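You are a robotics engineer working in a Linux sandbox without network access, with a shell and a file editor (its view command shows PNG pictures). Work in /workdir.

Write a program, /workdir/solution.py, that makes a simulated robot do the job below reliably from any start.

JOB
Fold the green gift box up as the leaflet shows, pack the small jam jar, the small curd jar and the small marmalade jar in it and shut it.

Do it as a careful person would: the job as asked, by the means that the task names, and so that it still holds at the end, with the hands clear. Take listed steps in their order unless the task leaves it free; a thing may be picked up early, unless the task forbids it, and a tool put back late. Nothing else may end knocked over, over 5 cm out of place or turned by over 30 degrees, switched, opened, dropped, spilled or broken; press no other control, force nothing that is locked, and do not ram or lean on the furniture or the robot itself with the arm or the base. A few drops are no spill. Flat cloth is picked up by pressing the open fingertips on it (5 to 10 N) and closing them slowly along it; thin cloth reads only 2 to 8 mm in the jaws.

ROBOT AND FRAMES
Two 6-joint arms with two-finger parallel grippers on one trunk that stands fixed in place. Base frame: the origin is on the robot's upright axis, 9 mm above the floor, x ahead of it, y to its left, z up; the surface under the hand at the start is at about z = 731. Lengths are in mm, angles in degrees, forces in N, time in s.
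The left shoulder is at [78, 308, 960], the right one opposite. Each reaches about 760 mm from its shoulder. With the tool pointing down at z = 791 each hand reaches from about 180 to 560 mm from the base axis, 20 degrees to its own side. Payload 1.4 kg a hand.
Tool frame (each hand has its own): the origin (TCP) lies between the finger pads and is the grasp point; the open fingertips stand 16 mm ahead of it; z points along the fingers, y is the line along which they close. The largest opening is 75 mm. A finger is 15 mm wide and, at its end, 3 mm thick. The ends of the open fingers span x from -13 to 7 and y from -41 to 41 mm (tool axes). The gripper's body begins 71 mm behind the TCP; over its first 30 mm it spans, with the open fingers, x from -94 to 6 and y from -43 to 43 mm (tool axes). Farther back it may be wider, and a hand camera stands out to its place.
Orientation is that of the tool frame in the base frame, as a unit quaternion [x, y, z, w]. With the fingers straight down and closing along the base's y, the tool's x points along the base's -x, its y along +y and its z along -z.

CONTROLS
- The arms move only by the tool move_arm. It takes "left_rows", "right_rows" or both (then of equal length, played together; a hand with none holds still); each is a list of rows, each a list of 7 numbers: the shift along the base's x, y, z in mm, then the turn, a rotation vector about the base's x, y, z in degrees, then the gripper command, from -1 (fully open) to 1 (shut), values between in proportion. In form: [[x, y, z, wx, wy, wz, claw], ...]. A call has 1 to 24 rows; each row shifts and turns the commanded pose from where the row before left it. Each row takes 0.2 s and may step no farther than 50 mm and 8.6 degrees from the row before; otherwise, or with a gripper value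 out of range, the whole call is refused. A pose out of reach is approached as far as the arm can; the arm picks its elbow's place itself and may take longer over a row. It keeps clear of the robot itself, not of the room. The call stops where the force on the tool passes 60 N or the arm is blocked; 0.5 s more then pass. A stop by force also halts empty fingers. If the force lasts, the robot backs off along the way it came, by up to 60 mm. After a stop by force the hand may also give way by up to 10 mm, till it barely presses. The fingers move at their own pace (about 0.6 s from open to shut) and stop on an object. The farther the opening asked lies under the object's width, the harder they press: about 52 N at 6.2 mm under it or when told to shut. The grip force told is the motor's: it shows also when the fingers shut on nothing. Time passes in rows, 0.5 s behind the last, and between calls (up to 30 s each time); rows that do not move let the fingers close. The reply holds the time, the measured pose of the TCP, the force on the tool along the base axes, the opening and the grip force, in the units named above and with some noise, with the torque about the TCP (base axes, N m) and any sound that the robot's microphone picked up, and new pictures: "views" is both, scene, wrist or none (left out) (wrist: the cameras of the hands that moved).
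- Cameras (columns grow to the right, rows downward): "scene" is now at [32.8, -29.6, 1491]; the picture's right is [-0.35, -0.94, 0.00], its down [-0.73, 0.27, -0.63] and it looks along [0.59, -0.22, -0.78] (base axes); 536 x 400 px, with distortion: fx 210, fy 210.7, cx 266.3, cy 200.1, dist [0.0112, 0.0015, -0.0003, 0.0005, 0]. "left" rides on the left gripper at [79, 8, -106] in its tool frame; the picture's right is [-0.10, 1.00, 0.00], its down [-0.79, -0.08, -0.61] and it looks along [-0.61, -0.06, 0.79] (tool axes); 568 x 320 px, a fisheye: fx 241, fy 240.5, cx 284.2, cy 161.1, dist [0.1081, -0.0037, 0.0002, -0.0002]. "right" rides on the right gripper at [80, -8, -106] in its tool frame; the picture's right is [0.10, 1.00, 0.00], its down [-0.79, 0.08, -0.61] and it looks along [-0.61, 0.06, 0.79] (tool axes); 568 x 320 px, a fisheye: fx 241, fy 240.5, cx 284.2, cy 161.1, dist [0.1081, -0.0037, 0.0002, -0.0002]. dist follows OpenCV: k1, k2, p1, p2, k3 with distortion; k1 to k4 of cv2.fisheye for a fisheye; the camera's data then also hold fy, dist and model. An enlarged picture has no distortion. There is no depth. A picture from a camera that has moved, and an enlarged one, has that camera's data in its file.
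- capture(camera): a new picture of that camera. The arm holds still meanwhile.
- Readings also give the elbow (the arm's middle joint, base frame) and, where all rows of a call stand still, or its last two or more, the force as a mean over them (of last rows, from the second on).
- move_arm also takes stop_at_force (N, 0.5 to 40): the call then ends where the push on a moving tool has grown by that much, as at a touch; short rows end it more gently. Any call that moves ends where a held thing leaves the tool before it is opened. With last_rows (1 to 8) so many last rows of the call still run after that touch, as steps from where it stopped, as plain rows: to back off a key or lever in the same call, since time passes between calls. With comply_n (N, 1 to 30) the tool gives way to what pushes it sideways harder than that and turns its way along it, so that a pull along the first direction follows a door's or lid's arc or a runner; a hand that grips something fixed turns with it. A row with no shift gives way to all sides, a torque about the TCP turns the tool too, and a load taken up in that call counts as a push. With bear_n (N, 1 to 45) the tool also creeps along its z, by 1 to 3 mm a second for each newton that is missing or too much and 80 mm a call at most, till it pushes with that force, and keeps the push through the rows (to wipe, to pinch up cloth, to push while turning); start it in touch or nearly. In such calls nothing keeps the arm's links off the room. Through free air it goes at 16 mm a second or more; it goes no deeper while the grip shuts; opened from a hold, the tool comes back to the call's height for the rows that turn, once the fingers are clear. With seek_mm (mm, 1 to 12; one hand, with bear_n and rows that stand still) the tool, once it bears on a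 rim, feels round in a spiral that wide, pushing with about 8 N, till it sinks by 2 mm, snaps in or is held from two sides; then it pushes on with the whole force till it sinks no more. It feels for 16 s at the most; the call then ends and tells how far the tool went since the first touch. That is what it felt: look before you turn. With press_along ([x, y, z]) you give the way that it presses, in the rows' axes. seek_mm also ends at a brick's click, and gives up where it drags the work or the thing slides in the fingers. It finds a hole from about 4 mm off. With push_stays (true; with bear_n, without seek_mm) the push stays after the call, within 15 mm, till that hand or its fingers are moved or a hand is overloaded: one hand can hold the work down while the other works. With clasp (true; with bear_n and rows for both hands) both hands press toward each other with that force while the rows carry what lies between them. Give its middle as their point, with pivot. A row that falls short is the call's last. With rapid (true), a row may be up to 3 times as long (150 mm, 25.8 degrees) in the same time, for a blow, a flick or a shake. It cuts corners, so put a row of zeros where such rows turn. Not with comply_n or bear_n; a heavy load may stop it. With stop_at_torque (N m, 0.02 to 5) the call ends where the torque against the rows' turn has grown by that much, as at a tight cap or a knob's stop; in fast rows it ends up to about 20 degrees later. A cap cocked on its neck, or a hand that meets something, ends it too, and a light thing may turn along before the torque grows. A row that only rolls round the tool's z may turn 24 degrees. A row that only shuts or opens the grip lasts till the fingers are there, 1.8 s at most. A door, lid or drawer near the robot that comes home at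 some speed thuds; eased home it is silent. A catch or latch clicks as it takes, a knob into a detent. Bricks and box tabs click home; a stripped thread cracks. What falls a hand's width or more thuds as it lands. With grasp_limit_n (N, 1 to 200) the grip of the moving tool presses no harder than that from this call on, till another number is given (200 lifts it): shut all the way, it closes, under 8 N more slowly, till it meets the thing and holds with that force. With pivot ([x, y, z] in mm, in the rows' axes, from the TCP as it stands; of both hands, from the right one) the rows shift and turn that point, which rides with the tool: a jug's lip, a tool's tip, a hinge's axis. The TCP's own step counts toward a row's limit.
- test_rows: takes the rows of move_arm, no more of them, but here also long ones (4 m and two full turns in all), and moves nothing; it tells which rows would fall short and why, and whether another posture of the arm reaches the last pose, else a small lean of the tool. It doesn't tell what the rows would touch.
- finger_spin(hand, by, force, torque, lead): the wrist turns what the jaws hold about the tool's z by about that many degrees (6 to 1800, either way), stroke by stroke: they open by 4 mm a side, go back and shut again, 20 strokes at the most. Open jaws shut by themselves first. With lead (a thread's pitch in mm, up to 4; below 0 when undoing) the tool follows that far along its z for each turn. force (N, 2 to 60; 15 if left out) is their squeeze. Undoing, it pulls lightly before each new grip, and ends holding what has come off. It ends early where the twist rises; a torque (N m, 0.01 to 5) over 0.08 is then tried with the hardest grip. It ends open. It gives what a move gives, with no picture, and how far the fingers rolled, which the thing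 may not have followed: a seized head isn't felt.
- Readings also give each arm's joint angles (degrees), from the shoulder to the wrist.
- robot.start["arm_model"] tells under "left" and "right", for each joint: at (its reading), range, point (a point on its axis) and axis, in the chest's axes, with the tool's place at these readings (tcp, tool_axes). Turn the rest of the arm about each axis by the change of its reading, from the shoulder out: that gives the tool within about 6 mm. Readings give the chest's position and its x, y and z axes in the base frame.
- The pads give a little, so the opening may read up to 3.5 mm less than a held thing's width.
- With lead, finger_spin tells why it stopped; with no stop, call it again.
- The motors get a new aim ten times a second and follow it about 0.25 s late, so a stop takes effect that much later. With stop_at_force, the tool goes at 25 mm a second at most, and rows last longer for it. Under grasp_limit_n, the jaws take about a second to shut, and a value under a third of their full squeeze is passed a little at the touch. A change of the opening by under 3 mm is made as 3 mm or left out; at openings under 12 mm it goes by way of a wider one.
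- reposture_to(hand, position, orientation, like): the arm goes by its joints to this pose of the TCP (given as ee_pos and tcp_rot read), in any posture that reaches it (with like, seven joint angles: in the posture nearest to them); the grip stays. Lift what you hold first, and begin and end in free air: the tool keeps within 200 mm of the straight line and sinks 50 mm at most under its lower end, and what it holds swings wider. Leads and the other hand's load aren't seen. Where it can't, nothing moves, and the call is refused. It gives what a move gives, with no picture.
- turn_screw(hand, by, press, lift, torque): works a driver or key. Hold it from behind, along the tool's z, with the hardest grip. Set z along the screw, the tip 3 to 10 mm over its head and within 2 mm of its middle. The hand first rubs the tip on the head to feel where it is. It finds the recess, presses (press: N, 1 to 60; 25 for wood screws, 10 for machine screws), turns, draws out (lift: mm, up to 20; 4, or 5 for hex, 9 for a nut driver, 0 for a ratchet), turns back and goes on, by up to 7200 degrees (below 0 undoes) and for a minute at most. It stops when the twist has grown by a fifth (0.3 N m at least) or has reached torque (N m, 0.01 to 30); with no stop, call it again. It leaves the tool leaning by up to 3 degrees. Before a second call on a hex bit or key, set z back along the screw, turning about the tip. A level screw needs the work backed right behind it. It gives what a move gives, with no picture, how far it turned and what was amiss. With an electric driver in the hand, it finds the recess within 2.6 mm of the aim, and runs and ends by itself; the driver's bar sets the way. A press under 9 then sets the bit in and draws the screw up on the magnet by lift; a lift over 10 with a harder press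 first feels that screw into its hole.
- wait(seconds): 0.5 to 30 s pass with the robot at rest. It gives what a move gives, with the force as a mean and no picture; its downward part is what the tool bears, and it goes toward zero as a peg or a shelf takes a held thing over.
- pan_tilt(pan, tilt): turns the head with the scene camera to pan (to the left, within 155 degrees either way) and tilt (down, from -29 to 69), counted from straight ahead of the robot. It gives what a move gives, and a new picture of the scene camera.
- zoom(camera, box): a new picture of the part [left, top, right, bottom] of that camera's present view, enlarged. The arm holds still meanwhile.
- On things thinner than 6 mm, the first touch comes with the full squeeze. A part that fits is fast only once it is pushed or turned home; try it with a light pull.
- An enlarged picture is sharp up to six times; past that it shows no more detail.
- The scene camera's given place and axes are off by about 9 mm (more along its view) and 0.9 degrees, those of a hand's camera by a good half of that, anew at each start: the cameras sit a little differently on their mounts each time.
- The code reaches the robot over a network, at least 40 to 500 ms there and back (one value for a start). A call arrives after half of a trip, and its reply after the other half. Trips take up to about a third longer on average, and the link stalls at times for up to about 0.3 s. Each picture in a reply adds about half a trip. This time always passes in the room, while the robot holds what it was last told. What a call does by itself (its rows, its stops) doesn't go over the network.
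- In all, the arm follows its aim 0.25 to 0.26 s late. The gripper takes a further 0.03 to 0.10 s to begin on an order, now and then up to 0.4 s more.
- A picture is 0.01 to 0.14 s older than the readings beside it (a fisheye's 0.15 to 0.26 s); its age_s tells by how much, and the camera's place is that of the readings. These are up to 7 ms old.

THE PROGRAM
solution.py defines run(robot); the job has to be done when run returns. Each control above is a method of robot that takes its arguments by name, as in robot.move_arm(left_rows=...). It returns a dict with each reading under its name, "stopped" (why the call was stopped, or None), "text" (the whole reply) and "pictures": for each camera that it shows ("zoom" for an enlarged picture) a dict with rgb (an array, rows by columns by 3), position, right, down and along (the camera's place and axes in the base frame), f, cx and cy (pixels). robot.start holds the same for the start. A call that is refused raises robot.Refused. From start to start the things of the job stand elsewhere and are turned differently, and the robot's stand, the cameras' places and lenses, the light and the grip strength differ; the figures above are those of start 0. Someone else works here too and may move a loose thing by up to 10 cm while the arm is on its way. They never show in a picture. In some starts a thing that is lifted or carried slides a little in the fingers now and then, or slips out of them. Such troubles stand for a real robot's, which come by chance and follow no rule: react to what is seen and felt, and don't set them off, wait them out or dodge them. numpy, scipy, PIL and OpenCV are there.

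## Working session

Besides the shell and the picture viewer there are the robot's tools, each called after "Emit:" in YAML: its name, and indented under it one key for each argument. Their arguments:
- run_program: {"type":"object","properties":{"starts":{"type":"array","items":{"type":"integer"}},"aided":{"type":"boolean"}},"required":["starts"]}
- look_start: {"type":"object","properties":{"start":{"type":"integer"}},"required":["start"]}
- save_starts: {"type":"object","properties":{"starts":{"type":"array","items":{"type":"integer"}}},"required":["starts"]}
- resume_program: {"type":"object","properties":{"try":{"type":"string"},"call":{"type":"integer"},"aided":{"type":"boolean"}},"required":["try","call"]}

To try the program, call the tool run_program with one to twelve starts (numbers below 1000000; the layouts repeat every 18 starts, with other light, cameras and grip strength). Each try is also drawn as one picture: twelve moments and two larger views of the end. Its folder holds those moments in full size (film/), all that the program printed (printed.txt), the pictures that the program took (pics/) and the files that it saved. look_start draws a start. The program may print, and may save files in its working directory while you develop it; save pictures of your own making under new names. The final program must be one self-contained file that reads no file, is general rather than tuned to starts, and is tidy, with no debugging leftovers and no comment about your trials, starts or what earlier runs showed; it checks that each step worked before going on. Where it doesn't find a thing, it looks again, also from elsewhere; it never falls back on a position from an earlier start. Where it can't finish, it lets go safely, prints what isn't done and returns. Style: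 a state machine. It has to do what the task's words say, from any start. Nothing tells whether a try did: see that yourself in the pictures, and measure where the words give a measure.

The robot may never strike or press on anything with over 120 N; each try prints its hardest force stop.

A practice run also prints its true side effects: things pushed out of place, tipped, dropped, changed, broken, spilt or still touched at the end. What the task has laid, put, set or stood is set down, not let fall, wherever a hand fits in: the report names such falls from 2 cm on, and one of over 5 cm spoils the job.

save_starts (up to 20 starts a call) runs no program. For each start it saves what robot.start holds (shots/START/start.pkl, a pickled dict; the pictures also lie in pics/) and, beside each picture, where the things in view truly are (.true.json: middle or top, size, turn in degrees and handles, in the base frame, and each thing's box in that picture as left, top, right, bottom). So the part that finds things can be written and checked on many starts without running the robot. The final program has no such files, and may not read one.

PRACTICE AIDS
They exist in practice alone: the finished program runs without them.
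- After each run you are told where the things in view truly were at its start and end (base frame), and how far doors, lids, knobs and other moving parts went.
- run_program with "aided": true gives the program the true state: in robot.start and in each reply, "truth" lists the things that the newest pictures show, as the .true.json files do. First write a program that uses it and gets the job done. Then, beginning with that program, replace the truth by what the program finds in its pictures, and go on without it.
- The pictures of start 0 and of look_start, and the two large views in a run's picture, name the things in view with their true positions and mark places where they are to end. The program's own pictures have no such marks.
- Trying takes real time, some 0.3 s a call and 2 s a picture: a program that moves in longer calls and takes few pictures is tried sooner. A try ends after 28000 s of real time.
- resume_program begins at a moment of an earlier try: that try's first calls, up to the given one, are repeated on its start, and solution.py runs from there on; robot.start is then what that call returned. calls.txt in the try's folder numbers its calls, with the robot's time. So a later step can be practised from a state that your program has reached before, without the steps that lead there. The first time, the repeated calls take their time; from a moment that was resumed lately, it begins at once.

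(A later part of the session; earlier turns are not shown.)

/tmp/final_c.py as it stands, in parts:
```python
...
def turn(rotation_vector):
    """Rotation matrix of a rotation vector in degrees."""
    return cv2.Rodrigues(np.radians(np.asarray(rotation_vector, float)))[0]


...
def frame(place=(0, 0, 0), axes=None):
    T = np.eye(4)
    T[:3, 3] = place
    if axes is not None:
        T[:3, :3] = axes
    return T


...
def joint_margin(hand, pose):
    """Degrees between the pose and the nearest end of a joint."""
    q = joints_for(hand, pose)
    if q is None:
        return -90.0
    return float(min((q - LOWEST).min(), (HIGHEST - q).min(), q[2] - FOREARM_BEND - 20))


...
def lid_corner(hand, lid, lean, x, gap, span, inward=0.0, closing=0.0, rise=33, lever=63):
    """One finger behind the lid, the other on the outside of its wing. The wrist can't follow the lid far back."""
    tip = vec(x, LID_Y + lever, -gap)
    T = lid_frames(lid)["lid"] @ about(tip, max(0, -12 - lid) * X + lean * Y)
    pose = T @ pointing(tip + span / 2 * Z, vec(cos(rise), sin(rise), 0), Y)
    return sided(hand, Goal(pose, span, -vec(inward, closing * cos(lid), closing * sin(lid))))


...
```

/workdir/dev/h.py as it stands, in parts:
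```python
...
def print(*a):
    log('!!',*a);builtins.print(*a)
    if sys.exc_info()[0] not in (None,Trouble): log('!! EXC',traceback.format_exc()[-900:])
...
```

View /workdir/view/lid192.png

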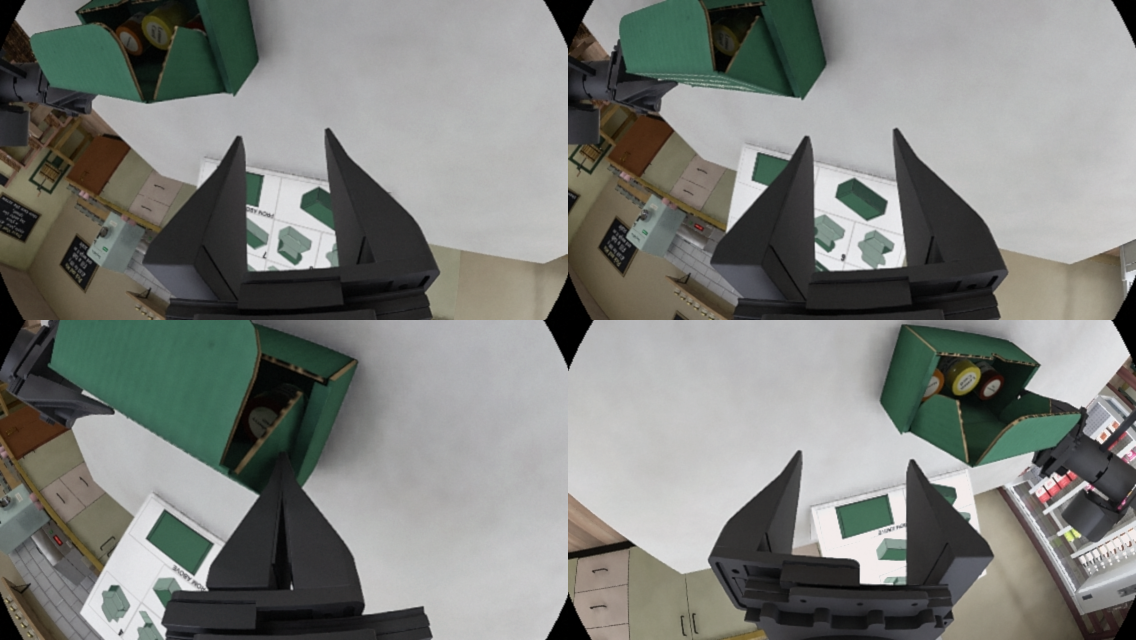

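```bash
cd /workdir && for f in $(ls -d runs/1[4-7][0-9]_*/log.txt | tail -70); do sed -E 's/\[ +/[/g; s/ +/ /g' $f | awk -v n=$(basename $(dirname $f)) '/m lower_lid R\[[4-9][0-9] /{l=$4" "$5" "$6" "$7" "$8" "$9} /look lower_lid/{for(i=1;i<=NF;i++)if($i~/^lid=/)print n,l,$i}'; done | tail -26; python3 - <<'E'
import sys;sys.path.insert(0,'/tmp')
from final_c import *
for x,y,h in ((400,0,-90),(420,20,-84),(450,-20,-96),(450,20,-84)):
  box=frame((x,y,735),turn(h*Z))
  for lid in (7,15,23):
    print(x,y,h,lid,[ (lean,[round(joint_margin('right',box@lid_corner('right',*s).pose)) for s in ((lid,lean-5,140,33,70,0,0,28),(lid,lean,70,9,70,0,0,28,80))]) for lean in (15,25,35,50)])
E
```

```text
146_start76 R[79 -27 61] lag[-3 2 5] lid=39/41
146_start95 R[80 -28 60] lag[-4 3 6] lid=39/41
146_start97 R[81 -26 64] lag[-4 1 2] lid=39/41
156_start95 R[77 -32 65] lag[0 7 1] lid=36/39
160_start106 R[77 -35 60] lag[0 10 6] lid=41/42
160_start107 R[80 -35 62] lag[-3 10 4] lid=40/42
160_start108 R[80 -33 63] lag[-3 8 3] lid=39/40
160_start109 R[77 -34 62] lag[0 9 4] lid=38/40
160_start110 R[78 -35 62] lag[-2 10 5] lid=39/41
160_start111 R[80 -33 61] lag[-3 8 6] lid=40/42
160_start112 R[79 -35 60] lag[-3 10 7] lid=42/44
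160_start113 R[78 -35 63] lag[-1 10 4] lid=39/41
160_start114 R[79 -35 61] lag[-2 10 5] lid=41/43
160_start115 R[79 -32 59] lag[-2 7 8] lid=42/43
160_start116 R[81 -35 61] lag[-5 10 5] lid=40/42
161_start101 R[78 -35 58] lag[-1 10 8] lid=41/42
161_start105 R[79 -34 61] lag[-2 9 5] lid=39/41
161_start117 R[78 -35 61] lag[-1 10 6] lid=41/42
161_start118 R[78 -33 61] lag[-1 8 5] lid=40/41
161_start119 R[79 -35 60] lag[-2 10 6] lid=42/44
161_start120 R[79 -35 61] lag[-2 10 6] lid=44/44
161_start121 R[79 -35 63] lag[-2 10 4] lid=40/42
161_start122 R[78 -24 67] lag[-1 -1 -1] lid=35/37
161_start76 R[76 -33 63] lag[0 8 3] lid=39/40
161_start77 R[80 -35 59] lag[-4 10 7] lid=41/43
161_start97 R[79 -36 60] lag[-2 11 6] lid=41/43
400 0 -90 7 [(15, [28, 28]), (25, [6, 13]), (35, [-15, -9]), (50, [-90, -90])]
400 0 -90 15 [(15, [28, 29]), (25, [18, 26]), (35, [0, 7]), (50, [-90, -90])]
400 0 -90 23 [(15, [28, 30]), (25, [30, 33]), (35, [13, 21]), (50, [-11, -3])]
420 20 -84 7 [(15, [13, 21]), (25, [-90, -7]), (35, [-90, -90]), (50, [-90, -90])]
420 20 -84 15 [(15, [25, 29]), (25, [1, 10]), (35, [-90, -22]), (50, [-90, -90])]
420 20 -84 23 [(15, [28, 29]), (25, [15, 25]), (35, [-7, 5]), (50, [-90, -90])]
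450 -20 -96 7 [(15, [28, 28]), (25, [5, 12]), (35, [-90, -16]), (50, [-90, -90])]
450 -20 -96 15 [(15, [28, 29]), (25, [18, 26]), (35, [-3, 4]), (50, [-90, -90])]
450 -20 -96 23 [(15, [28, 30]), (25, [31, 33]), (35, [12, 19]), (50, [-90, -11])]
450 20 -84 7 [(15, [2, 12]), (25, [-90, -90]), (35, [-90, -90]), (50, [-90, -90])]
450 20 -84 15 [(15, [18, 28]), (25, [-90, -2]), (35, [-90, -90]), (50, [-90, -90])]
450 20 -84 23 [(15, [28, 29]), (25, [5, 17]), (35, [-90, -90]), (50, [-90, -90])]
```

```bash
cd /workdir && cmp solution.py /tmp/final_c.py && echo same && wc -l solution.py src/*.py && ls runs | tail -5
```

```text
same
  2574 solution.py
   190 src/a_geom.py
   104 src/b_cam.py
   132 src/c_arm.py
   155 src/d_see.py
   196 src/d_table.py
   342 src/e_rig.py
    96 src/f_hands.py
   220 src/g_plan.py
   506 src/h_walls.py
   239 src/i_jars.py
   253 src/j_lid.py
   152 src/k_main.py
  5159 total
188_start149
189_start149
190_start149
191_start149
192_start149
```

```bash
cd /workdir && cat src/j_lid.py
```

```text
# ---------------------------------------------------------------- leaflet step 6: wings and flap

def lid_frames(lid, **folds):
    return panel_frames({"back": 89, "lid": lid, **{name.replace("_", " "): angle for name, angle in folds.items()}})


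def fold_wings(job):
    """Both wings are pinched; each is folded in turn while the other steadies the lid."""
    rig = job.rig

    def grip(hand, angle, skew=0, back=0):
        T = lid_frames(rig.folds["lid"], right_wing=angle)["right wing"] @ about(vec(WING_X + 38, 0, 1.5), -skew * Y)
        return sided(hand, backed(T @ pointing((WING_X + 24, LID_Y + 58, 1.5), vec(cos(25), sin(25), 0), X), back))

    def reach(hand, back=0):
        angle = rig.folds[f"{hand} wing"]
        return grip(hand, angle, max(0, 35 - angle), back)

    rig.travel({hand: beside(hand) for hand in HANDS})
    rig.move({hand: [Goal(reach(hand, 65), 56)] for hand in HANDS})
    for hand in HANDS:
        rig.look(hand, "lid", doubt=4)
    rig.move({hand: [reach(hand), None, Goal(grip(hand, 35), 0)] for hand in HANDS}, speed=100, rest=3)
    turns = {"left": (60, 85, 112, 112, 85, 58, 55, 55, 58), "right": (35, 35, 35, 35, 60, 85, 112, 112, 85)}
    for hand in HANDS:
        require_card(rig, hand)
    rig.move({hand: [Goal(grip(hand, angle), push=-2 * Z) for angle in turns[hand]] for hand in HANDS}, speed=100)
    rig.move({hand: [grip(hand, 57), Goal(grip(hand, 55), 36), None, grip(hand, 55, back=75)] for hand in HANDS},
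             speed=100)
    rig.folds.update({f"{hand} wing": 55 for hand in HANDS})
    rig.expect_box(6, 2)
    for hand in HANDS:
        rig.look(hand, "lid", f"{hand} wing")
        require_fold(rig, f"{hand} wing", 35, 95)


def fold_flap(job):
    """The open fingers draw the lid upright, where the flap can't slip out of them, and then fold it far over."""
    rig, hand, other = job.rig, "right", "left"

    def grip(lid, angle, skew=0, back=0):
        T = lid_frames(lid, flap=angle)["flap"] @ about(vec(0, END_Y - 12, 1.5), skew * X)
        return backed(T @ pointing((40, END_Y - 24, 1.5), vec(sin(42), cos(42), 0), X), back)

    def astride(lid, lean, back=0):
        return grip(lid, rig.folds["flap"], max(0, lean - lid - rig.folds["flap"]), back)

    rig.travel({side: beside(side) for side in HANDS})
    press(rig, other, sided(other, hand_pose((87, -14, 66), 25, (18, -12))), 18)
    rig.go(hand, Goal(astride(rig.folds["lid"], 55, 110), 50), astride(rig.folds["lid"], 30, 60))
    rig.look(hand, "lid", "flap", doubt=4)
    lid, upright = rig.folds["lid"], astride(0, 20)
    rig.go(hand, astride(lid, 30), None, astride(lid / 2, 25), upright, Goal(upright, 0), speed=100, rest=3)
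    require_card(rig, hand)
    rig.go(hand, grip(-18, 40), grip(-36, 70), grip(-52, 100), grip(-60, 128), speed=100, rest=1)
    rig.go(hand, *[grip(*step) for step in ((-52, 100), (-35, 68), (-10, 64), (16, 58), (2, 62))],
           Goal(grip(2, 62), 36), None, grip(2, 62, 0, 40), up(grip(2, 62, -15, 40), 35), speed=100)
    rig.folds.update(lid=-8, flap=65)
    lift_off(rig, other, 60)
    rig.move({side: [beside(side)] for side in HANDS})
    rig.look(hand, "lid", "flap", doubt=6)
    require_fold(rig, "flap", job.choice((61, 59, 54, 45)), 100)


# ---------------------------------------------------------------- leaflet step 7: the lid

LID_PLACES = [dict(lid=38, flap=62), dict(lid=56, flap=52), dict(lid=72, flap=103), dict(lid=81, flap=98),
              dict(lid=91, flap=88)]


def look_at_lid(rig):
    """Seen from low beside the box, the lid stands out against what is behind it."""
    hand = "left" if heading(rig.box) < -98 else "right"
    rig.travel({side: beside(side) for side in HANDS})
    rig.travel({hand: Goal(sided(hand, hand_pose((150, -25, 40), 90, (66, -20))), FULL_OPENING)})
    rig.look(hand, "lid", "flap", doubt=6, otherwise=LID_PLACES)
    rig.travel({hand: beside(hand)})


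def lid_corner(hand, lid, lean, x, gap, span, inward=0.0, closing=0.0, rise=33, lever=63):
    """One finger behind the lid, the other on the outside of its wing. The wrist can't follow the lid far back."""
    tip = vec(x, LID_Y + lever, -gap)
    T = lid_frames(lid)["lid"] @ about(tip, max(0, -12 - lid) * X + lean * Y)
    pose = T @ pointing(tip + span / 2 * Z, vec(cos(rise), sin(rise), 0), Y)
    return sided(hand, Goal(pose, span, -vec(inward, closing * cos(lid), closing * sin(lid))))


def hold_end(rig, hand):
    press(rig, hand, sided(hand, hand_pose((88, -4, 66), 70, (26, -8))), 26)


WAY_OVER_WING = ((0, 125, 13, 46), (5, 68, 9, 46, 2), (8, 52, 5, 36, 2), (8, 50, 0, 25, 1.5))


def clamping(hand, lid, down):
    goal = lid_corner(hand, lid, *WAY_OVER_WING[-1])
    return goal._replace(push=goal.push - down * Z)


def clamp_wing(rig, hand):
    """Folds a wing so far over that its spring clamps the lid between the fingers."""
    rig.go(hand, beside(hand), lid_corner(hand, rig.folds["lid"], -2, 165, 11, 46))
    rig.look(hand, "lid", f"{hand} wing", doubt=4)
    rig.go(hand, *[lid_corner(hand, rig.folds["lid"], *step) for step in WAY_OVER_WING], clamping(hand, 2, 2), speed=80)
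    rig.folds.update({f"{hand} wing": 148, "lid": 0})


def unclamp_wing(rig, hand, lid, lean):
    rig.go(hand, *[lid_corner(hand, lid, lean, *step[1:4]) for step in WAY_OVER_WING[-2::-1]], beside(hand), speed=80)
    rig.folds.update({f"{hand} wing": 85, "lid": lid - 5})
    rig.look(hand, "lid", f"{hand} wing", doubt=6)


def lead_wings_in(rig, hand, other):
    """Both hands clamp their wings and lead them into the box; the other hand then lets go.

    The wing that is clamped last is softened first, since it would else shove the box into the first clamp.
    """
    if rig.folds[f"{hand} wing"] < 70:
        hold_end(rig, other)
        clamp_wing(rig, hand)
        unclamp_wing(rig, hand, 0, 5)
        lift_off(rig, other, 60)
        rig.go(other, beside(other))
    hold_front(rig, hand)
    clamp_wing(rig, other)
    let_go(rig, hand)
    clamp_wing(rig, hand)
    rig.expect_box(8, 2)
    rig.look(hand, "lid")
    require(abs(rig.lag(hand)[0]) < 16, "the box has slid out of a clamp")
    rig.move({side: [clamping(side, lid, 3) for lid in (2, 18, 34, 50, 64, 64, 64, 58)] for side in HANDS}, speed=60)
    rig.expect_box(10, 3)
    unclamp_wing(rig, other, 50, 20)
    require_fold(rig, f"{other} wing", 80, 110)


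def lower_lid(job):
    """With the wings inside, one hand holds the box while the other creases the lid, which would else spring open."""
    rig, hand, other = job.rig, "right", "left"

    def over_lid(lid):
        return [(lid, 45, 140, 33, 70, 0, 0, 28), (lid, 50, 70, 9, 70, 0, 0, 28, 80)]

    if wings_inside(rig) and rig.folds["lid"] > 28:
        return
    rig.travel({side: beside(side) for side in HANDS})
    if wings_inside(rig):
        way_in = over_lid(rig.folds["lid"] - 5)
    else:
        lead_wings_in(rig, hand, other)
        require_fold(rig, "lid", job.choice((42, 40, 34, 30)), 75)
        lid = np.clip(rig.folds["lid"] + 3, 38, 48)
        lever = carry(inverse(lid_frames(lid)["lid"]), rig.pose(hand)[:3, 3])[1] - LID_Y
        way_in = [(lid, 20, 56, 2, 38, 1, 2.2, 33, lever), (lid - 2, 45, 60, 3, 62, 0, 1.6, 30, 76)]
    hold_end(rig, other)
    creasing = [(48, 55, 48, 3, 70, 0, 1.6, 28, 88), (78, 55, 48, 3, 70, 0, job.choice((3.3, 4.5, 6)), 22, 76)]
    rig.go(hand, *[lid_corner(hand, *step) for step in way_in + creasing], speed=80, rest=2)
    rig.go(hand, *[lid_corner(hand, *step) for step in ((52, 55, 56, 7, 70, 0, 0, 25, 78), *over_lid(42)[::-1])],
           beside(hand), speed=80)
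    rig.folds.update({f"{hand} wing": 88, "lid": 40})
    rig.expect_box(4, 2)
    rig.look(hand, "lid", "flap", f"{hand} wing", doubt=6)
    lift_off(rig, other, 60)
    require(wings_inside(rig), "a wing has stayed outside")
    require_fold(rig, "lid", 28, 100)


def astride_flap(lid, flap, reach, behind, closing=0.0, folding=0.0, span=None):
    """One finger behind the flap's crease, the other on the flap or, with a span, level in front of it."""
    frames = lid_frames(lid, flap=flap)
    rear = carry(frames["lid"], (28, FLAP_Y - behind, -2))
    fore = rear - span * vec(0, cos(6), sin(6)) if span else carry(frames["flap"], (28, FLAP_Y + reach, -1))
    rear[2] = max(rear[2], fore[2] - 10)
    across = unit(fore - rear)
    wrist = vec(0.5, 0, 1) - across * across[2]
    return Goal(pointing((rear + fore) / 2, wrist, X), min(FULL_OPENING, np.linalg.norm(fore - rear)),
                closing * frames["lid"][:3, 2] + folding * (frames["flap"][:3, 2] - 0.2 * X))


def raise_lid(rig, hand):
    """Lifts the lid by a finger under its flap, so that the flap's edge will pass over the front wall."""
    def under(lid, x, gap, force=0.0):
        T = lid_frames(lid, flap=rig.folds["flap"])["flap"]
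        return Goal(hand_pose(carry(T, (x, FLAP_Y + 26, BOARD + gap)), 90, (58, -12)), 0, -force * T[:3, 2])

    lid = rig.folds["lid"]
    rig.go(hand, under(lid, 125, -5), under(lid, 95, 14))
    rig.go(hand, under(lid, 62, 16), under(36, 62, 10, 1.5), None, under(46, 62, 16), under(46, 125, 5), speed=60)
    rig.folds["lid"] = 47


def flap_edge(rig):
    return carry(panel_frames(rig.folds)["flap"], (0, END_Y, BOARD / 2))


def is_tucked(rig):
    _, y, z = flap_edge(rig)
    return y > -HALF_Y - 10 and z < WALL - 8


def tuck_flap(job):
    """While the other hand holds the box, the flap is squeezed toward the lid and led down inside the front wall."""
    rig, hand, other = job.rig, "right", "left"
    if is_tucked(rig):
        return
    rig.travel({side: beside(side) for side in HANDS})
    hold_end(rig, other)
    hold = rig.goal[other]

    def work(*steps, firmness=0.0):
        """The push grows by firmness for each millimetre that the hand has fallen behind."""
        extra = np.zeros(3)
        for goal in itertools.starmap(astride_flap, steps):
            goal = goal._replace(push=goal.push + extra)
            rig.move({hand: [goal], other: [hold._replace(push=hold.push - 0.7 * goal.push[1] * Y)]}, speed=60, rest=2)
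            extra += firmness * rig.lag(hand) * (0, 1, 1.5)

    if rig.folds["lid"] > 52:
        raise_lid(rig, hand)
    above = up(astride_flap(rig.folds["lid"], rig.folds["flap"], 45, 34).pose, 25)
    rig.go(hand, Goal(shifted(above, 100, 0, 0), 70), above)
    rig.look(hand, "lid", "flap")
    lid, flap = rig.folds["lid"], rig.folds["flap"]
    low = np.clip(lid, 40, 44)
    work((lid, flap, 45, 34))
    work((low, 82, 45, 40, 0, 1), (low + 1, 98, 45, 45, 0.3, 2), (low + 1, 110, 45, 45, 1, 2.8),
         (low + 2, 122, 45, 45, 2.2, 3.5), firmness=job.choice((0.1, 0.18)))
    rig.folds.update(lid=low + 10, flap=112)
    rig.glance(hand, "lid", "flap", otherwise=[dict(lid=68, flap=85)])
    require(rig.folds["lid"] < 60 and flap_edge(rig)[1] > -HALF_Y, "the flap wouldn't pass inside the front wall")
    work((60, 120, 45, 45, 4, 4.5), (76, 100, 0, 40, 4, 0, 58), (90, 90, 0, 40, 5, 0, 68), (91, 90, 0, 40, 10, 0, 68))
    rig.go(hand, Goal(rig.pose(hand), FULL_OPENING))
    for side in (hand, other):
        lift_off(rig, side, 80)
    rig.folds.update(LID_PLACES[-1])
    look_at_lid(rig)
    require(is_tucked(rig), "the flap has stayed outside")


def press_lid(job):
    """The lid is let go slowly, so that the friction of its flap and wings can hold it."""
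    rig, hand = job.rig, "right"
    home = hand_pose((0, -30, WALL + 2), 90, (10, -10))
    rig.travel({hand: Goal(up(home, 75), 0)})
    rig.go(hand, Goal(home, push=-2 * Z), speed=30)
    rig.go(hand, Goal(home, push=-job.choice((14, 20, 26)) * Z), speed=40, rest=5)
    rig.go(hand, up(rig.pose(hand), 14), speed=7)
    lift_off(rig, hand, 60)
    look_at_lid(rig)
    require_fold(rig, "lid", job.choice((86, 86, 84, 82)), 100)
```

```bash
cd /workdir && cat src/e_rig.py src/f_hands.py
```

```text
# ---------------------------------------------------------------- where things truly are

class Estimate:
    """Kalman filter over the box's place, each arm's errors and the head camera's error."""

    BOX = slice(0, 4)  # x, y, table height, heading
    PART = {"left": slice(4, 22), "right": slice(22, 40), "scene": slice(40, 46)}
    # joint offsets, sag of three joints, fingertip shift, shoulder shift, shoulder turn
    ARM_SPREAD = [1, 1, 1, 3, 3, 3] + [0.7] * 3 + [1.2] * 3 + [7] * 3 + [0.6] * 3
    SLACK = vec(0.8, 0.8, 0.5, 0.15, 0.15, 0.15)  # the part of a camera's error that isn't modelled

    def __init__(self):
        self.values = np.r_[0, 0, TABLE_GUESS, np.zeros(43)]
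        self.covariance = np.diag(vec(0, 0, 12, 0, *self.ARM_SPREAD * 2, 6, 6, 8, 0.6, 0.6, 0.6) ** 2)

    def box(self, values=None):
        x, y, z, angle = (self.values if values is None else values)[self.BOX]
        return frame((x, y, z), turn(angle * Z))

    def box_may_have_moved(self, shift, angle):
        self.covariance[self.BOX, self.BOX] += np.diag(vec(shift, shift, 0, angle) ** 2)

    def true_pose(self, part, read, values=None):
        """The true pose of a hand, or of the head camera, that is read as given."""
        e = (self.values if values is None else values)[self.PART[part]]
        if part == "scene":
            return nudged(read, e)
        q = joints_for(part, read)
        if q is None:
            return read
        links = link_frames(part, q)
        hand = (links[5][:3, 3] + links[6][:3, 3]) / 2
        across = links[0][:3, 0]
        levers = [(hand - links[joint][:3, 3]) @ across / 400 for joint in (1, 2, 3)]
        q = q + e[:6] + vec(0, *(e[6:9] * levers), 0, 0)
        return frame(e[12:15]) @ about(SHOULDER[part], e[15:18]) @ link_frames(part, q)[-1] @ frame(e[9:12])

    def reading_for(self, hand, pose):
        """The reading at which the hand truly has the pose."""
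        read = pose
        for _ in range(3):
            read = nudged(read, difference(pose, self.true_pose(hand, read)))
        return read

    def updated(self, view_of, fit):
        """The estimate after a picture, that picture's camera in the box frame, and its fit.

        view_of(values) gives that camera, fit(camera, its covariance) fits it to the picture.
        """
        camera = view_of(self.values)
        jacobian = np.column_stack([difference(view_of(self.values + 0.01 * step), camera) / 0.01
                                    for step in np.eye(len(self.values))])
        prior = jacobian @ self.covariance @ jacobian.T + np.diag(self.SLACK ** 2)
        found = fit(camera, prior)
        gain = self.covariance @ jacobian.T @ np.linalg.inv(prior)
        covariance = self.covariance - gain @ (prior - found.covariance[:6, :6]) @ gain.T
        after = Estimate()
        after.values, after.covariance = self.values + gain @ found.change[:6], (covariance + covariance.T) / 2
        return after, nudged(camera, found.change), found


# ---------------------------------------------------------------- the robot

MOST_ROWS = 24
PICTURE_AGE = 0.4  # seconds after which a hand's camera shows where the hand has come to rest
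LOAD_LEFT = 0.15  # the share of its push that an arm keeps when its aim is reset to its reading


class Goal(NamedTuple):
    """A pose of the fingertips in the box frame, an opening, and what to exert there (N, N m)."""
    pose: np.ndarray
    opening: float = None
    push: np.ndarray = np.zeros(3)
    twist: np.ndarray = np.zeros(3)


def as_goal(goal):
    return goal if isinstance(goal, Goal) else Goal(goal)


class Rig:
    """The robot, moved and watched in the frame of the box."""

    def __init__(self, robot):
        self.robot = robot
        self.reply = robot.start
        self.estimate = Estimate()
        self.folds = dict.fromkeys(PANELS, 0.0)
        self.aim = {hand: self.reading(hand) for hand in HANDS}
        self.opening = {hand: self.width(hand) for hand in HANDS}
        self.goal = dict.fromkeys(HANDS)
        self.wanted = {hand: joints_for(hand, self.aim[hand]) for hand in HANDS}
        self.lead = {hand: np.zeros(6) for hand in HANDS}
        self.trim = {hand: np.zeros(6) for hand in HANDS}
        pictures = robot.start["pictures"]
        self.gains = {camera: white_balance(Picture(data)) for camera, data in pictures.items()}
        pictures = {camera: Picture(data, self.gains[camera]) for camera, data in pictures.items()}
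        self.card = card_greenness(pictures.values())
        self.overview = pictures["scene"]
        self.nominal_mount = {hand: inverse(self.reading(hand)) @ pictures[hand].pose for hand in HANDS}
        self.mount = {hand: calibrate_mount(pictures[hand], self.nominal_mount[hand], self.width(hand))[0]
                      for hand in HANDS}

    def call(self, control, **arguments):
        try:
            reply = getattr(self.robot, control)(**arguments)
        except self.robot.Refused as refusal:
            raise Trouble(f"{control} was refused: {refusal}") from refusal
        if "left_ee_pos" in reply:
            self.reply = reply
        return reply

    # -- what the arms feel

    def reading(self, hand):
        axes = Rotation.from_quat(self.reply[f"{hand}_tcp_rot"]).as_matrix()
        return frame(self.reply[f"{hand}_ee_pos"], axes) @ TIP

    def width(self, hand):
        return self.reply[f"{hand}_grip_width"]

    @property
    def box(self):
        return self.estimate.box()

    def pose_at(self, hand, read):
        """The hand's true pose in the box frame at a reading."""
        return inverse(self.box) @ nudged(self.estimate.true_pose(hand, read), self.trim[hand])

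    def pose(self, hand):
        return self.pose_at(hand, self.reading(hand))

    def lag(self, hand):
        """From the fingertips to their goal."""
        return self.goal[hand].pose[:3, 3] - self.pose(hand)[:3, 3]

    # -- moving

    def joints(self, hand, pose):
        """The joint readings at which the hand truly has the pose, leant a little where the arm needs it."""
        pose = nudged(self.box @ pose, -self.trim[hand])
        across = unit(np.cross(pose[:3, 3] - SHOULDER[hand], Z))
        for lean, axis in itertools.product(sorted(range(-12, 13, 2), key=abs), (across, 0.75 * Z)):
            q = joints_for(hand, self.estimate.reading_for(hand, about(pose[:3, 3], lean * axis) @ pose))
            if q is not None and np.all((LOWEST < q) & (q < HIGHEST)) and q[2] > FOREARM_BEND + 18:
                return q
        raise Trouble(f"the {hand} hand can't reach its place")

    def aim_for(self, hand, goal):
        """What to command so that the soft joints, led by their friction, meet the goal."""
        q = self.joints(hand, goal.pose)
        step, self.wanted[hand] = q - self.wanted[hand], q
        self.lead[hand] += np.minimum(abs(step), 1) * (np.sign(step) * FRICTION - self.lead[hand])
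        levers, axes = tip_levers(hand, q) @ self.box[:3, :3]
        return link_frames(hand, q + self.lead[hand] + (levers @ goal.push + axes @ goal.twist) / STIFFNESS)[-1]

    def move(self, paths, speed=150.0, rest=0, **options):
        """Moves hands together, each through its list of goals or poses; with None it waits a turn.

        rest is a number of still rows at the end; options go to move_arm.
        """
        tracks = {hand: [(self.aim[hand], self.opening[hand])] for hand in paths}
        for goals in itertools.zip_longest(*paths.values()):
            legs, count = {}, 1
            for hand, goal in zip(paths, goals):
                aim, opening = before = tracks[hand][-1]
                if goal is not None:
                    goal = self.goal[hand] = as_goal(goal)
                    aim, opening = self.aim_for(hand, goal), opening if goal.opening is None else goal.opening
                legs[hand] = (*before, aim, opening)
                change = difference(aim, before[0])
                count = max(count, math.ceil(np.linalg.norm(change[:3]) / (0.2 * speed)),
                            math.ceil(np.linalg.norm(change[3:]) / min(7.0, speed / 10)))
            for hand, (a, was, b, now) in legs.items():
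                tracks[hand] += [(between(a, b, t), was + (now - was) * t) for t in np.arange(1, count + 1) / count]
        steps = [dict(zip(paths, step)) for step in zip(*[track[1:] + track[-1:] * rest for track in tracks.values()])]
        while steps:
            steps = self.play(steps, options)

    def play(self, steps, options):
        """Sends the first of the steps, each an aim and an opening for some hands, and returns those still to be made."""
        rows = {f"{hand}_rows": [] for hand in steps[0]}
        for step in steps[:MOST_ROWS]:
            for hand, (aim, self.opening[hand]) in step.items():
                before = self.aim[hand] @ inverse(TIP)
                change = difference(aim @ inverse(TIP), before)
                change /= max(1, np.linalg.norm(change[:3]) / 49, np.linalg.norm(change[3:]) / 8.5)
                claw = np.clip(1 - 2 * self.opening[hand] / FULL_OPENING, -1, 1)
                rows[f"{hand}_rows"].append(np.round([*change, claw], 4).tolist())
                self.aim[hand] = nudged(before, change) @ TIP
        reply = self.call("move_arm", **rows, **options)
        if reply["stopped"]:
            return self.after_stop(steps, reply["stopped"])
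        short = re.search(r"(left|right) hand out of reach.*?row (\d+).*?short by ([\d.]+) mm", reply["text"])
        return self.after_shortfall(steps, short[1], int(short[2]), float(short[3])) if short else steps[MOST_ROWS:]

    def pressing(self, hand):
        return self.goal[hand] is not None and self.goal[hand].push.any()

    def after_stop(self, steps, reason):
        """A stop resets the aims of both arms, so that a hand which was pressing has to take up its push again."""
        lost_touch = re.search(r"row (\d+).*left the tool", reason)
        count = max(1, int(lost_touch[1]) - 1) if lost_touch else 1
        idle = {hand: (self.aim[hand], self.opening[hand]) for hand in HANDS if hand not in steps[0]}
        for hand, (aim, _) in (idle | steps[count - 1]).items():
            self.aim[hand] = between(self.reading(hand), aim, LOAD_LEFT if lost_touch else 0)
        require(lost_touch, f"a move was stopped: {reason}")
        if any(map(self.pressing, idle)):
            return [idle | step for step in 3 * [steps[count - 1]] + steps[count:]]
        return steps[count:]

    def after_shortfall(self, steps, hand, count, distance):
        """A call ends with the row in which a hand falls short."""
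        for side, (aim, opening) in steps[count - 1].items():
            self.aim[side], self.opening[side] = aim, opening
        if not self.pressing(hand):
            self.aim[hand] = self.reading(hand)
        require(distance < 10, f"the {hand} hand can't reach its place")
        return steps[count:]

    def go(self, hand, *goals, **options):
        self.move({hand: goals}, **options)

    def travel(self, goals, **options):
        """Takes hands through free air to their goals, turning each joint evenly and without sinking."""
        paths = {}
        for hand, goal in goals.items():
            ends = self.pose(hand), as_goal(goal).pose
            postures = np.linspace(joints_for(hand, self.reading(hand)), self.joints(hand, ends[1]), 5)[1:-1]
            poses = [self.pose_at(hand, link_frames(hand, q)[-1]) for q in postures]
            lowest = min(end[2, 3] for end in ends)
            paths[hand] = [up(pose, max(0, lowest - pose[2, 3])) for pose in poses] + [goal]
        self.move(paths, speed=200, **options)
        for hand in goals:
            self.arrive(hand)

    def arrive(self, hand):
        """Where a hand comes to rest in free air tells how far the robot's aim has drifted from the one kept here."""
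        drift = difference(self.reading(hand), link_frames(hand, self.wanted[hand])[-1])
        size = np.linalg.norm(drift[:3])
        self.aim[hand] = nudged(self.aim[hand], drift * np.interp(size, (2, 8), (0.25, 0.9)))
        require(size < 30, f"something is in the {hand} arm's way")

    def settle(self, *hands, tolerance=1.2):
        """Brings hands that are in free air closer to their goals."""
        for _ in range(4):
            off = [hand for hand in hands if np.linalg.norm(self.lag(hand)) > tolerance]
            if not off:
                return
            require(max(np.linalg.norm(self.lag(hand)) for hand in off) < 20, "something is in a hand's way")
            for hand in off:
                self.wanted[hand] = self.joints(hand, self.goal[hand].pose)
                self.lead[hand] += np.clip(self.wanted[hand] - joints_for(hand, self.reading(hand)), -1.5, 1.5)
            self.move({hand: [self.goal[hand]] for hand in off})

    # -- looking

    def picture(self, camera, control="capture", **arguments):
        if control != "pan_tilt":
            arguments["camera"] = camera
        if camera in HANDS:
            time.sleep(PICTURE_AGE)
        pictures = self.call(control, **arguments)["pictures"]
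        return Picture(pictures["zoom" if control == "zoom" else camera], self.gains[camera], self.card)

    def close_up(self, points):
        """The head camera's enlarged picture of points in the base frame."""
        whole = self.overview
        pixels = whole.project(carry(inverse(self.head_camera(whole)), points))
        corners = np.clip([pixels.min(0) - 8, pixels.max(0) + 8], 0, (whole.width, whole.height))
        return self.picture("scene", "zoom", box=corners.astype(int).ravel().tolist())

    def head_camera(self, picture):
        return self.estimate.true_pose("scene", picture.pose)

    def view(self, camera):
        """A new picture, and its camera's true pose."""
        picture = self.picture(camera)
        if camera == "scene":
            return picture, self.head_camera(picture)
        return picture, self.box @ self.pose(camera) @ self.mount[camera]

    def expect_box(self, shift, angle, place=None):
        """The box now stands at place, or where it stood, give or take shift and angle."""
        if place is not None:
            self.estimate.values[[0, 1, 3]] = *place[:2, 3], heading(place)
        self.estimate.box_may_have_moved(shift, angle)

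    def look(self, camera, *free, doubt=5.0, otherwise=()):
        """Looks at the box and corrects its place, the camera's pose and the free folds.

        otherwise lists other folds that the box may have instead of the believed ones.
        """
        if camera == "scene":
            picture = self.close_up(carry(self.box, np.concatenate(box_outlines(self.folds))))
            read, mount = picture.pose, np.eye(4)
        else:
            picture = self.picture(camera)
            read, mount = picture.pose @ inverse(self.nominal_mount[camera]), self.mount[camera]
        doubts = {name: 2.0 for name, angle in self.folds.items() if angle} | dict.fromkeys(free, doubt)

        def view_of(values):
            return inverse(self.estimate.box(values)) @ self.estimate.true_pose(camera, read, values) @ mount

        def trial(folds):
            def fit(pose, prior):
                whole = np.diag(np.r_[np.zeros(6), list(doubts.values())] ** 2)
                whole[:6, :6] = prior
                return fit_box(picture, pose, folds, list(doubts), whole)
            return (*self.estimate.updated(view_of, fit), folds)

        def merit(result):
            _, pose, found, folds = result
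            fitted = folds | {name: folds[name] + change for name, change in zip(doubts, found.change[6:])}
            return found.share - stray_green(picture, pose, fitted) + 0.02 * (folds == self.folds)

        shapes = [self.folds | other for other in ({}, *otherwise)]
        trials = list(map(trial, shapes))
        if max(found.share for _, _, found, _ in trials) < 0.7:
            self.expect_box(10, 5)
            trials += map(trial, shapes)
        estimate, pose, found, folds = max(trials, key=merit)
        if found.share < 0.5:
            raise Trouble("the box doesn't look as it should")
        self.estimate, self.folds = estimate, folds
        for name, change in zip(doubts, found.change[6:]):
            self.folds[name] += change
        if camera in HANDS:
            self.trim[camera] = difference(self.box @ pose @ inverse(mount), estimate.true_pose(camera, read))
        return found

    def glance(self, hand, *free, place=None, otherwise=()):
        """Reads folds with a hand that is bent by its load. Returns the box's rough place, which isn't kept."""
        kept = copy.deepcopy((self.estimate, self.trim))
        self.expect_box(6, 2, place)
        try:
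            self.look(hand, *free, doubt=8, otherwise=otherwise)
            return self.box
        finally:
            self.estimate, self.trim = kept


# ---------------------------------------------------------------- what the steps share
# Poses are written for the right hand and mirrored for the left.

def sided(hand, goal):
    if hand == "right":
        return goal
    if isinstance(goal, Goal):
        return Goal(sided(hand, goal.pose), goal.opening, goal.push * (-1, 1, 1), goal.twist * (1, -1, -1))
    return np.diag([-1.0, 1, 1, 1]) @ goal @ np.diag([1.0, -1, 1, 1])


def outward(hand, tip):
    """The heading from the hand's shoulder to a point of the base frame, and the distance."""
    x, y = tip[:2] - SHOULDER[hand][:2]
    return math.degrees(math.atan2(y, x)), math.hypot(x, y)


def leaning(hand, tip, lean, roll=0):
    """A pose in the base frame that leans toward the shoulder or, below 0, away from the trunk."""
    toe, _ = outward(hand, tip)
    return hand_pose(tip, toe + roll, -lean * vec(cos(toe), sin(toe)) if lean > 0 else (-lean, 0))


def comfort(hand, pose):
    """How far the arm stays from the ends of its joints, from the trunk and from its own shoulder."""
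    return min(joint_margin(hand, pose), trunk_gap(pose) - 15, outward(hand, backed(pose, 350)[:3, 3])[1] - 190)


def waypoint(rig, hand, tip):
    """A comfortable pose with the fingertips at a point of the box frame."""
    tip = carry(rig.box, tip)
    poses = [leaning(hand, tip, lean) for lean in sorted(range(-25, 66, 5), key=lambda lean: abs(lean - 8))]
    return inverse(rig.box) @ max(poses, key=lambda pose: min(comfort(hand, pose), 18))


def aside(rig, hand, x=250, y=440, toe=-45):
    """Where a hand waits, out of the head camera's view of the table."""
    side = 1 if hand == "left" else -1
    return inverse(rig.box) @ hand_pose((x, y * side, rig.box[2, 3] + 240), toe * side)


def beside(hand):
    """Where a hand waits over its end of the box."""
    return sided(hand, hand_pose((190, -15, 140), 90, (22, -18)))


def press(rig, hand, pose, force):
    """Holds the box down with shut fingers."""
    rig.go(hand, Goal(backed(up(pose, 14), 70), 0), up(pose, 14))
    rig.look(hand)
    rig.go(hand, Goal(pose, push=-2 * Z), speed=30)
    require(abs(rig.lag(hand)[2]) < 8, f"the {hand} hand didn't land on the box")
    rig.go(hand, Goal(pose, push=-force * Z), speed=100)
    require(rig.lag(hand)[2] < 25, f"the {hand} hand has slipped off the box")
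    rig.expect_box(4, 1)


def lift_off(rig, hand, height):
    pose = rig.pose(hand)
    rig.go(hand, pose, up(pose, 20), speed=60)
    rig.go(hand, up(pose, height))
    rig.arrive(hand)
    rig.expect_box(3, 1)


def let_go(rig, hand):
    pose = rig.pose(hand)
    rig.go(hand, pose, Goal(pose, 30), rest=1)
    rig.go(hand, backed(pose, 45), up(backed(pose, 45), 50))


def require_card(rig, hand):
    require(0.3 < rig.width(hand) < 9, f"the {hand} hand has missed the card")


def require_fold(rig, name, low, high):
    require(low < rig.folds[name] < high, f"the {name} panel stands at {rig.folds[name]:.0f} degrees")


def wings_inside(rig):
    return rig.folds["lid"] > 12 and all(80 < rig.folds[f"{hand} wing"] < 110 for hand in HANDS)


def search_box(rig, camera, shapes):
    """Takes the hands aside, and finds where the box stands and which of the shapes (sets of folds) it has."""
    rig.travel({hand: aside(rig, hand) for hand in HANDS})
    view, flat = rig.view(camera), max(map(abs, rig.folds.values())) < 40
    sightings = [(*find_box(*view, folds, rig.box, *((500, 180) if flat else (200, 87))), folds) for folds in shapes]
    score, place, folds = max(sightings, key=lambda sighting: sighting[0])
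    require(score > 0, "the box isn't in view")
    rig.folds = dict(folds)
    rig.expect_box(10, 4, place)
    unsure = [name for name in PANELS if np.ptp([shape[name] for shape in shapes]) > 10]
    rig.look(camera, *unsure, doubt=8, otherwise=[shape for shape in shapes if shape != folds])
```

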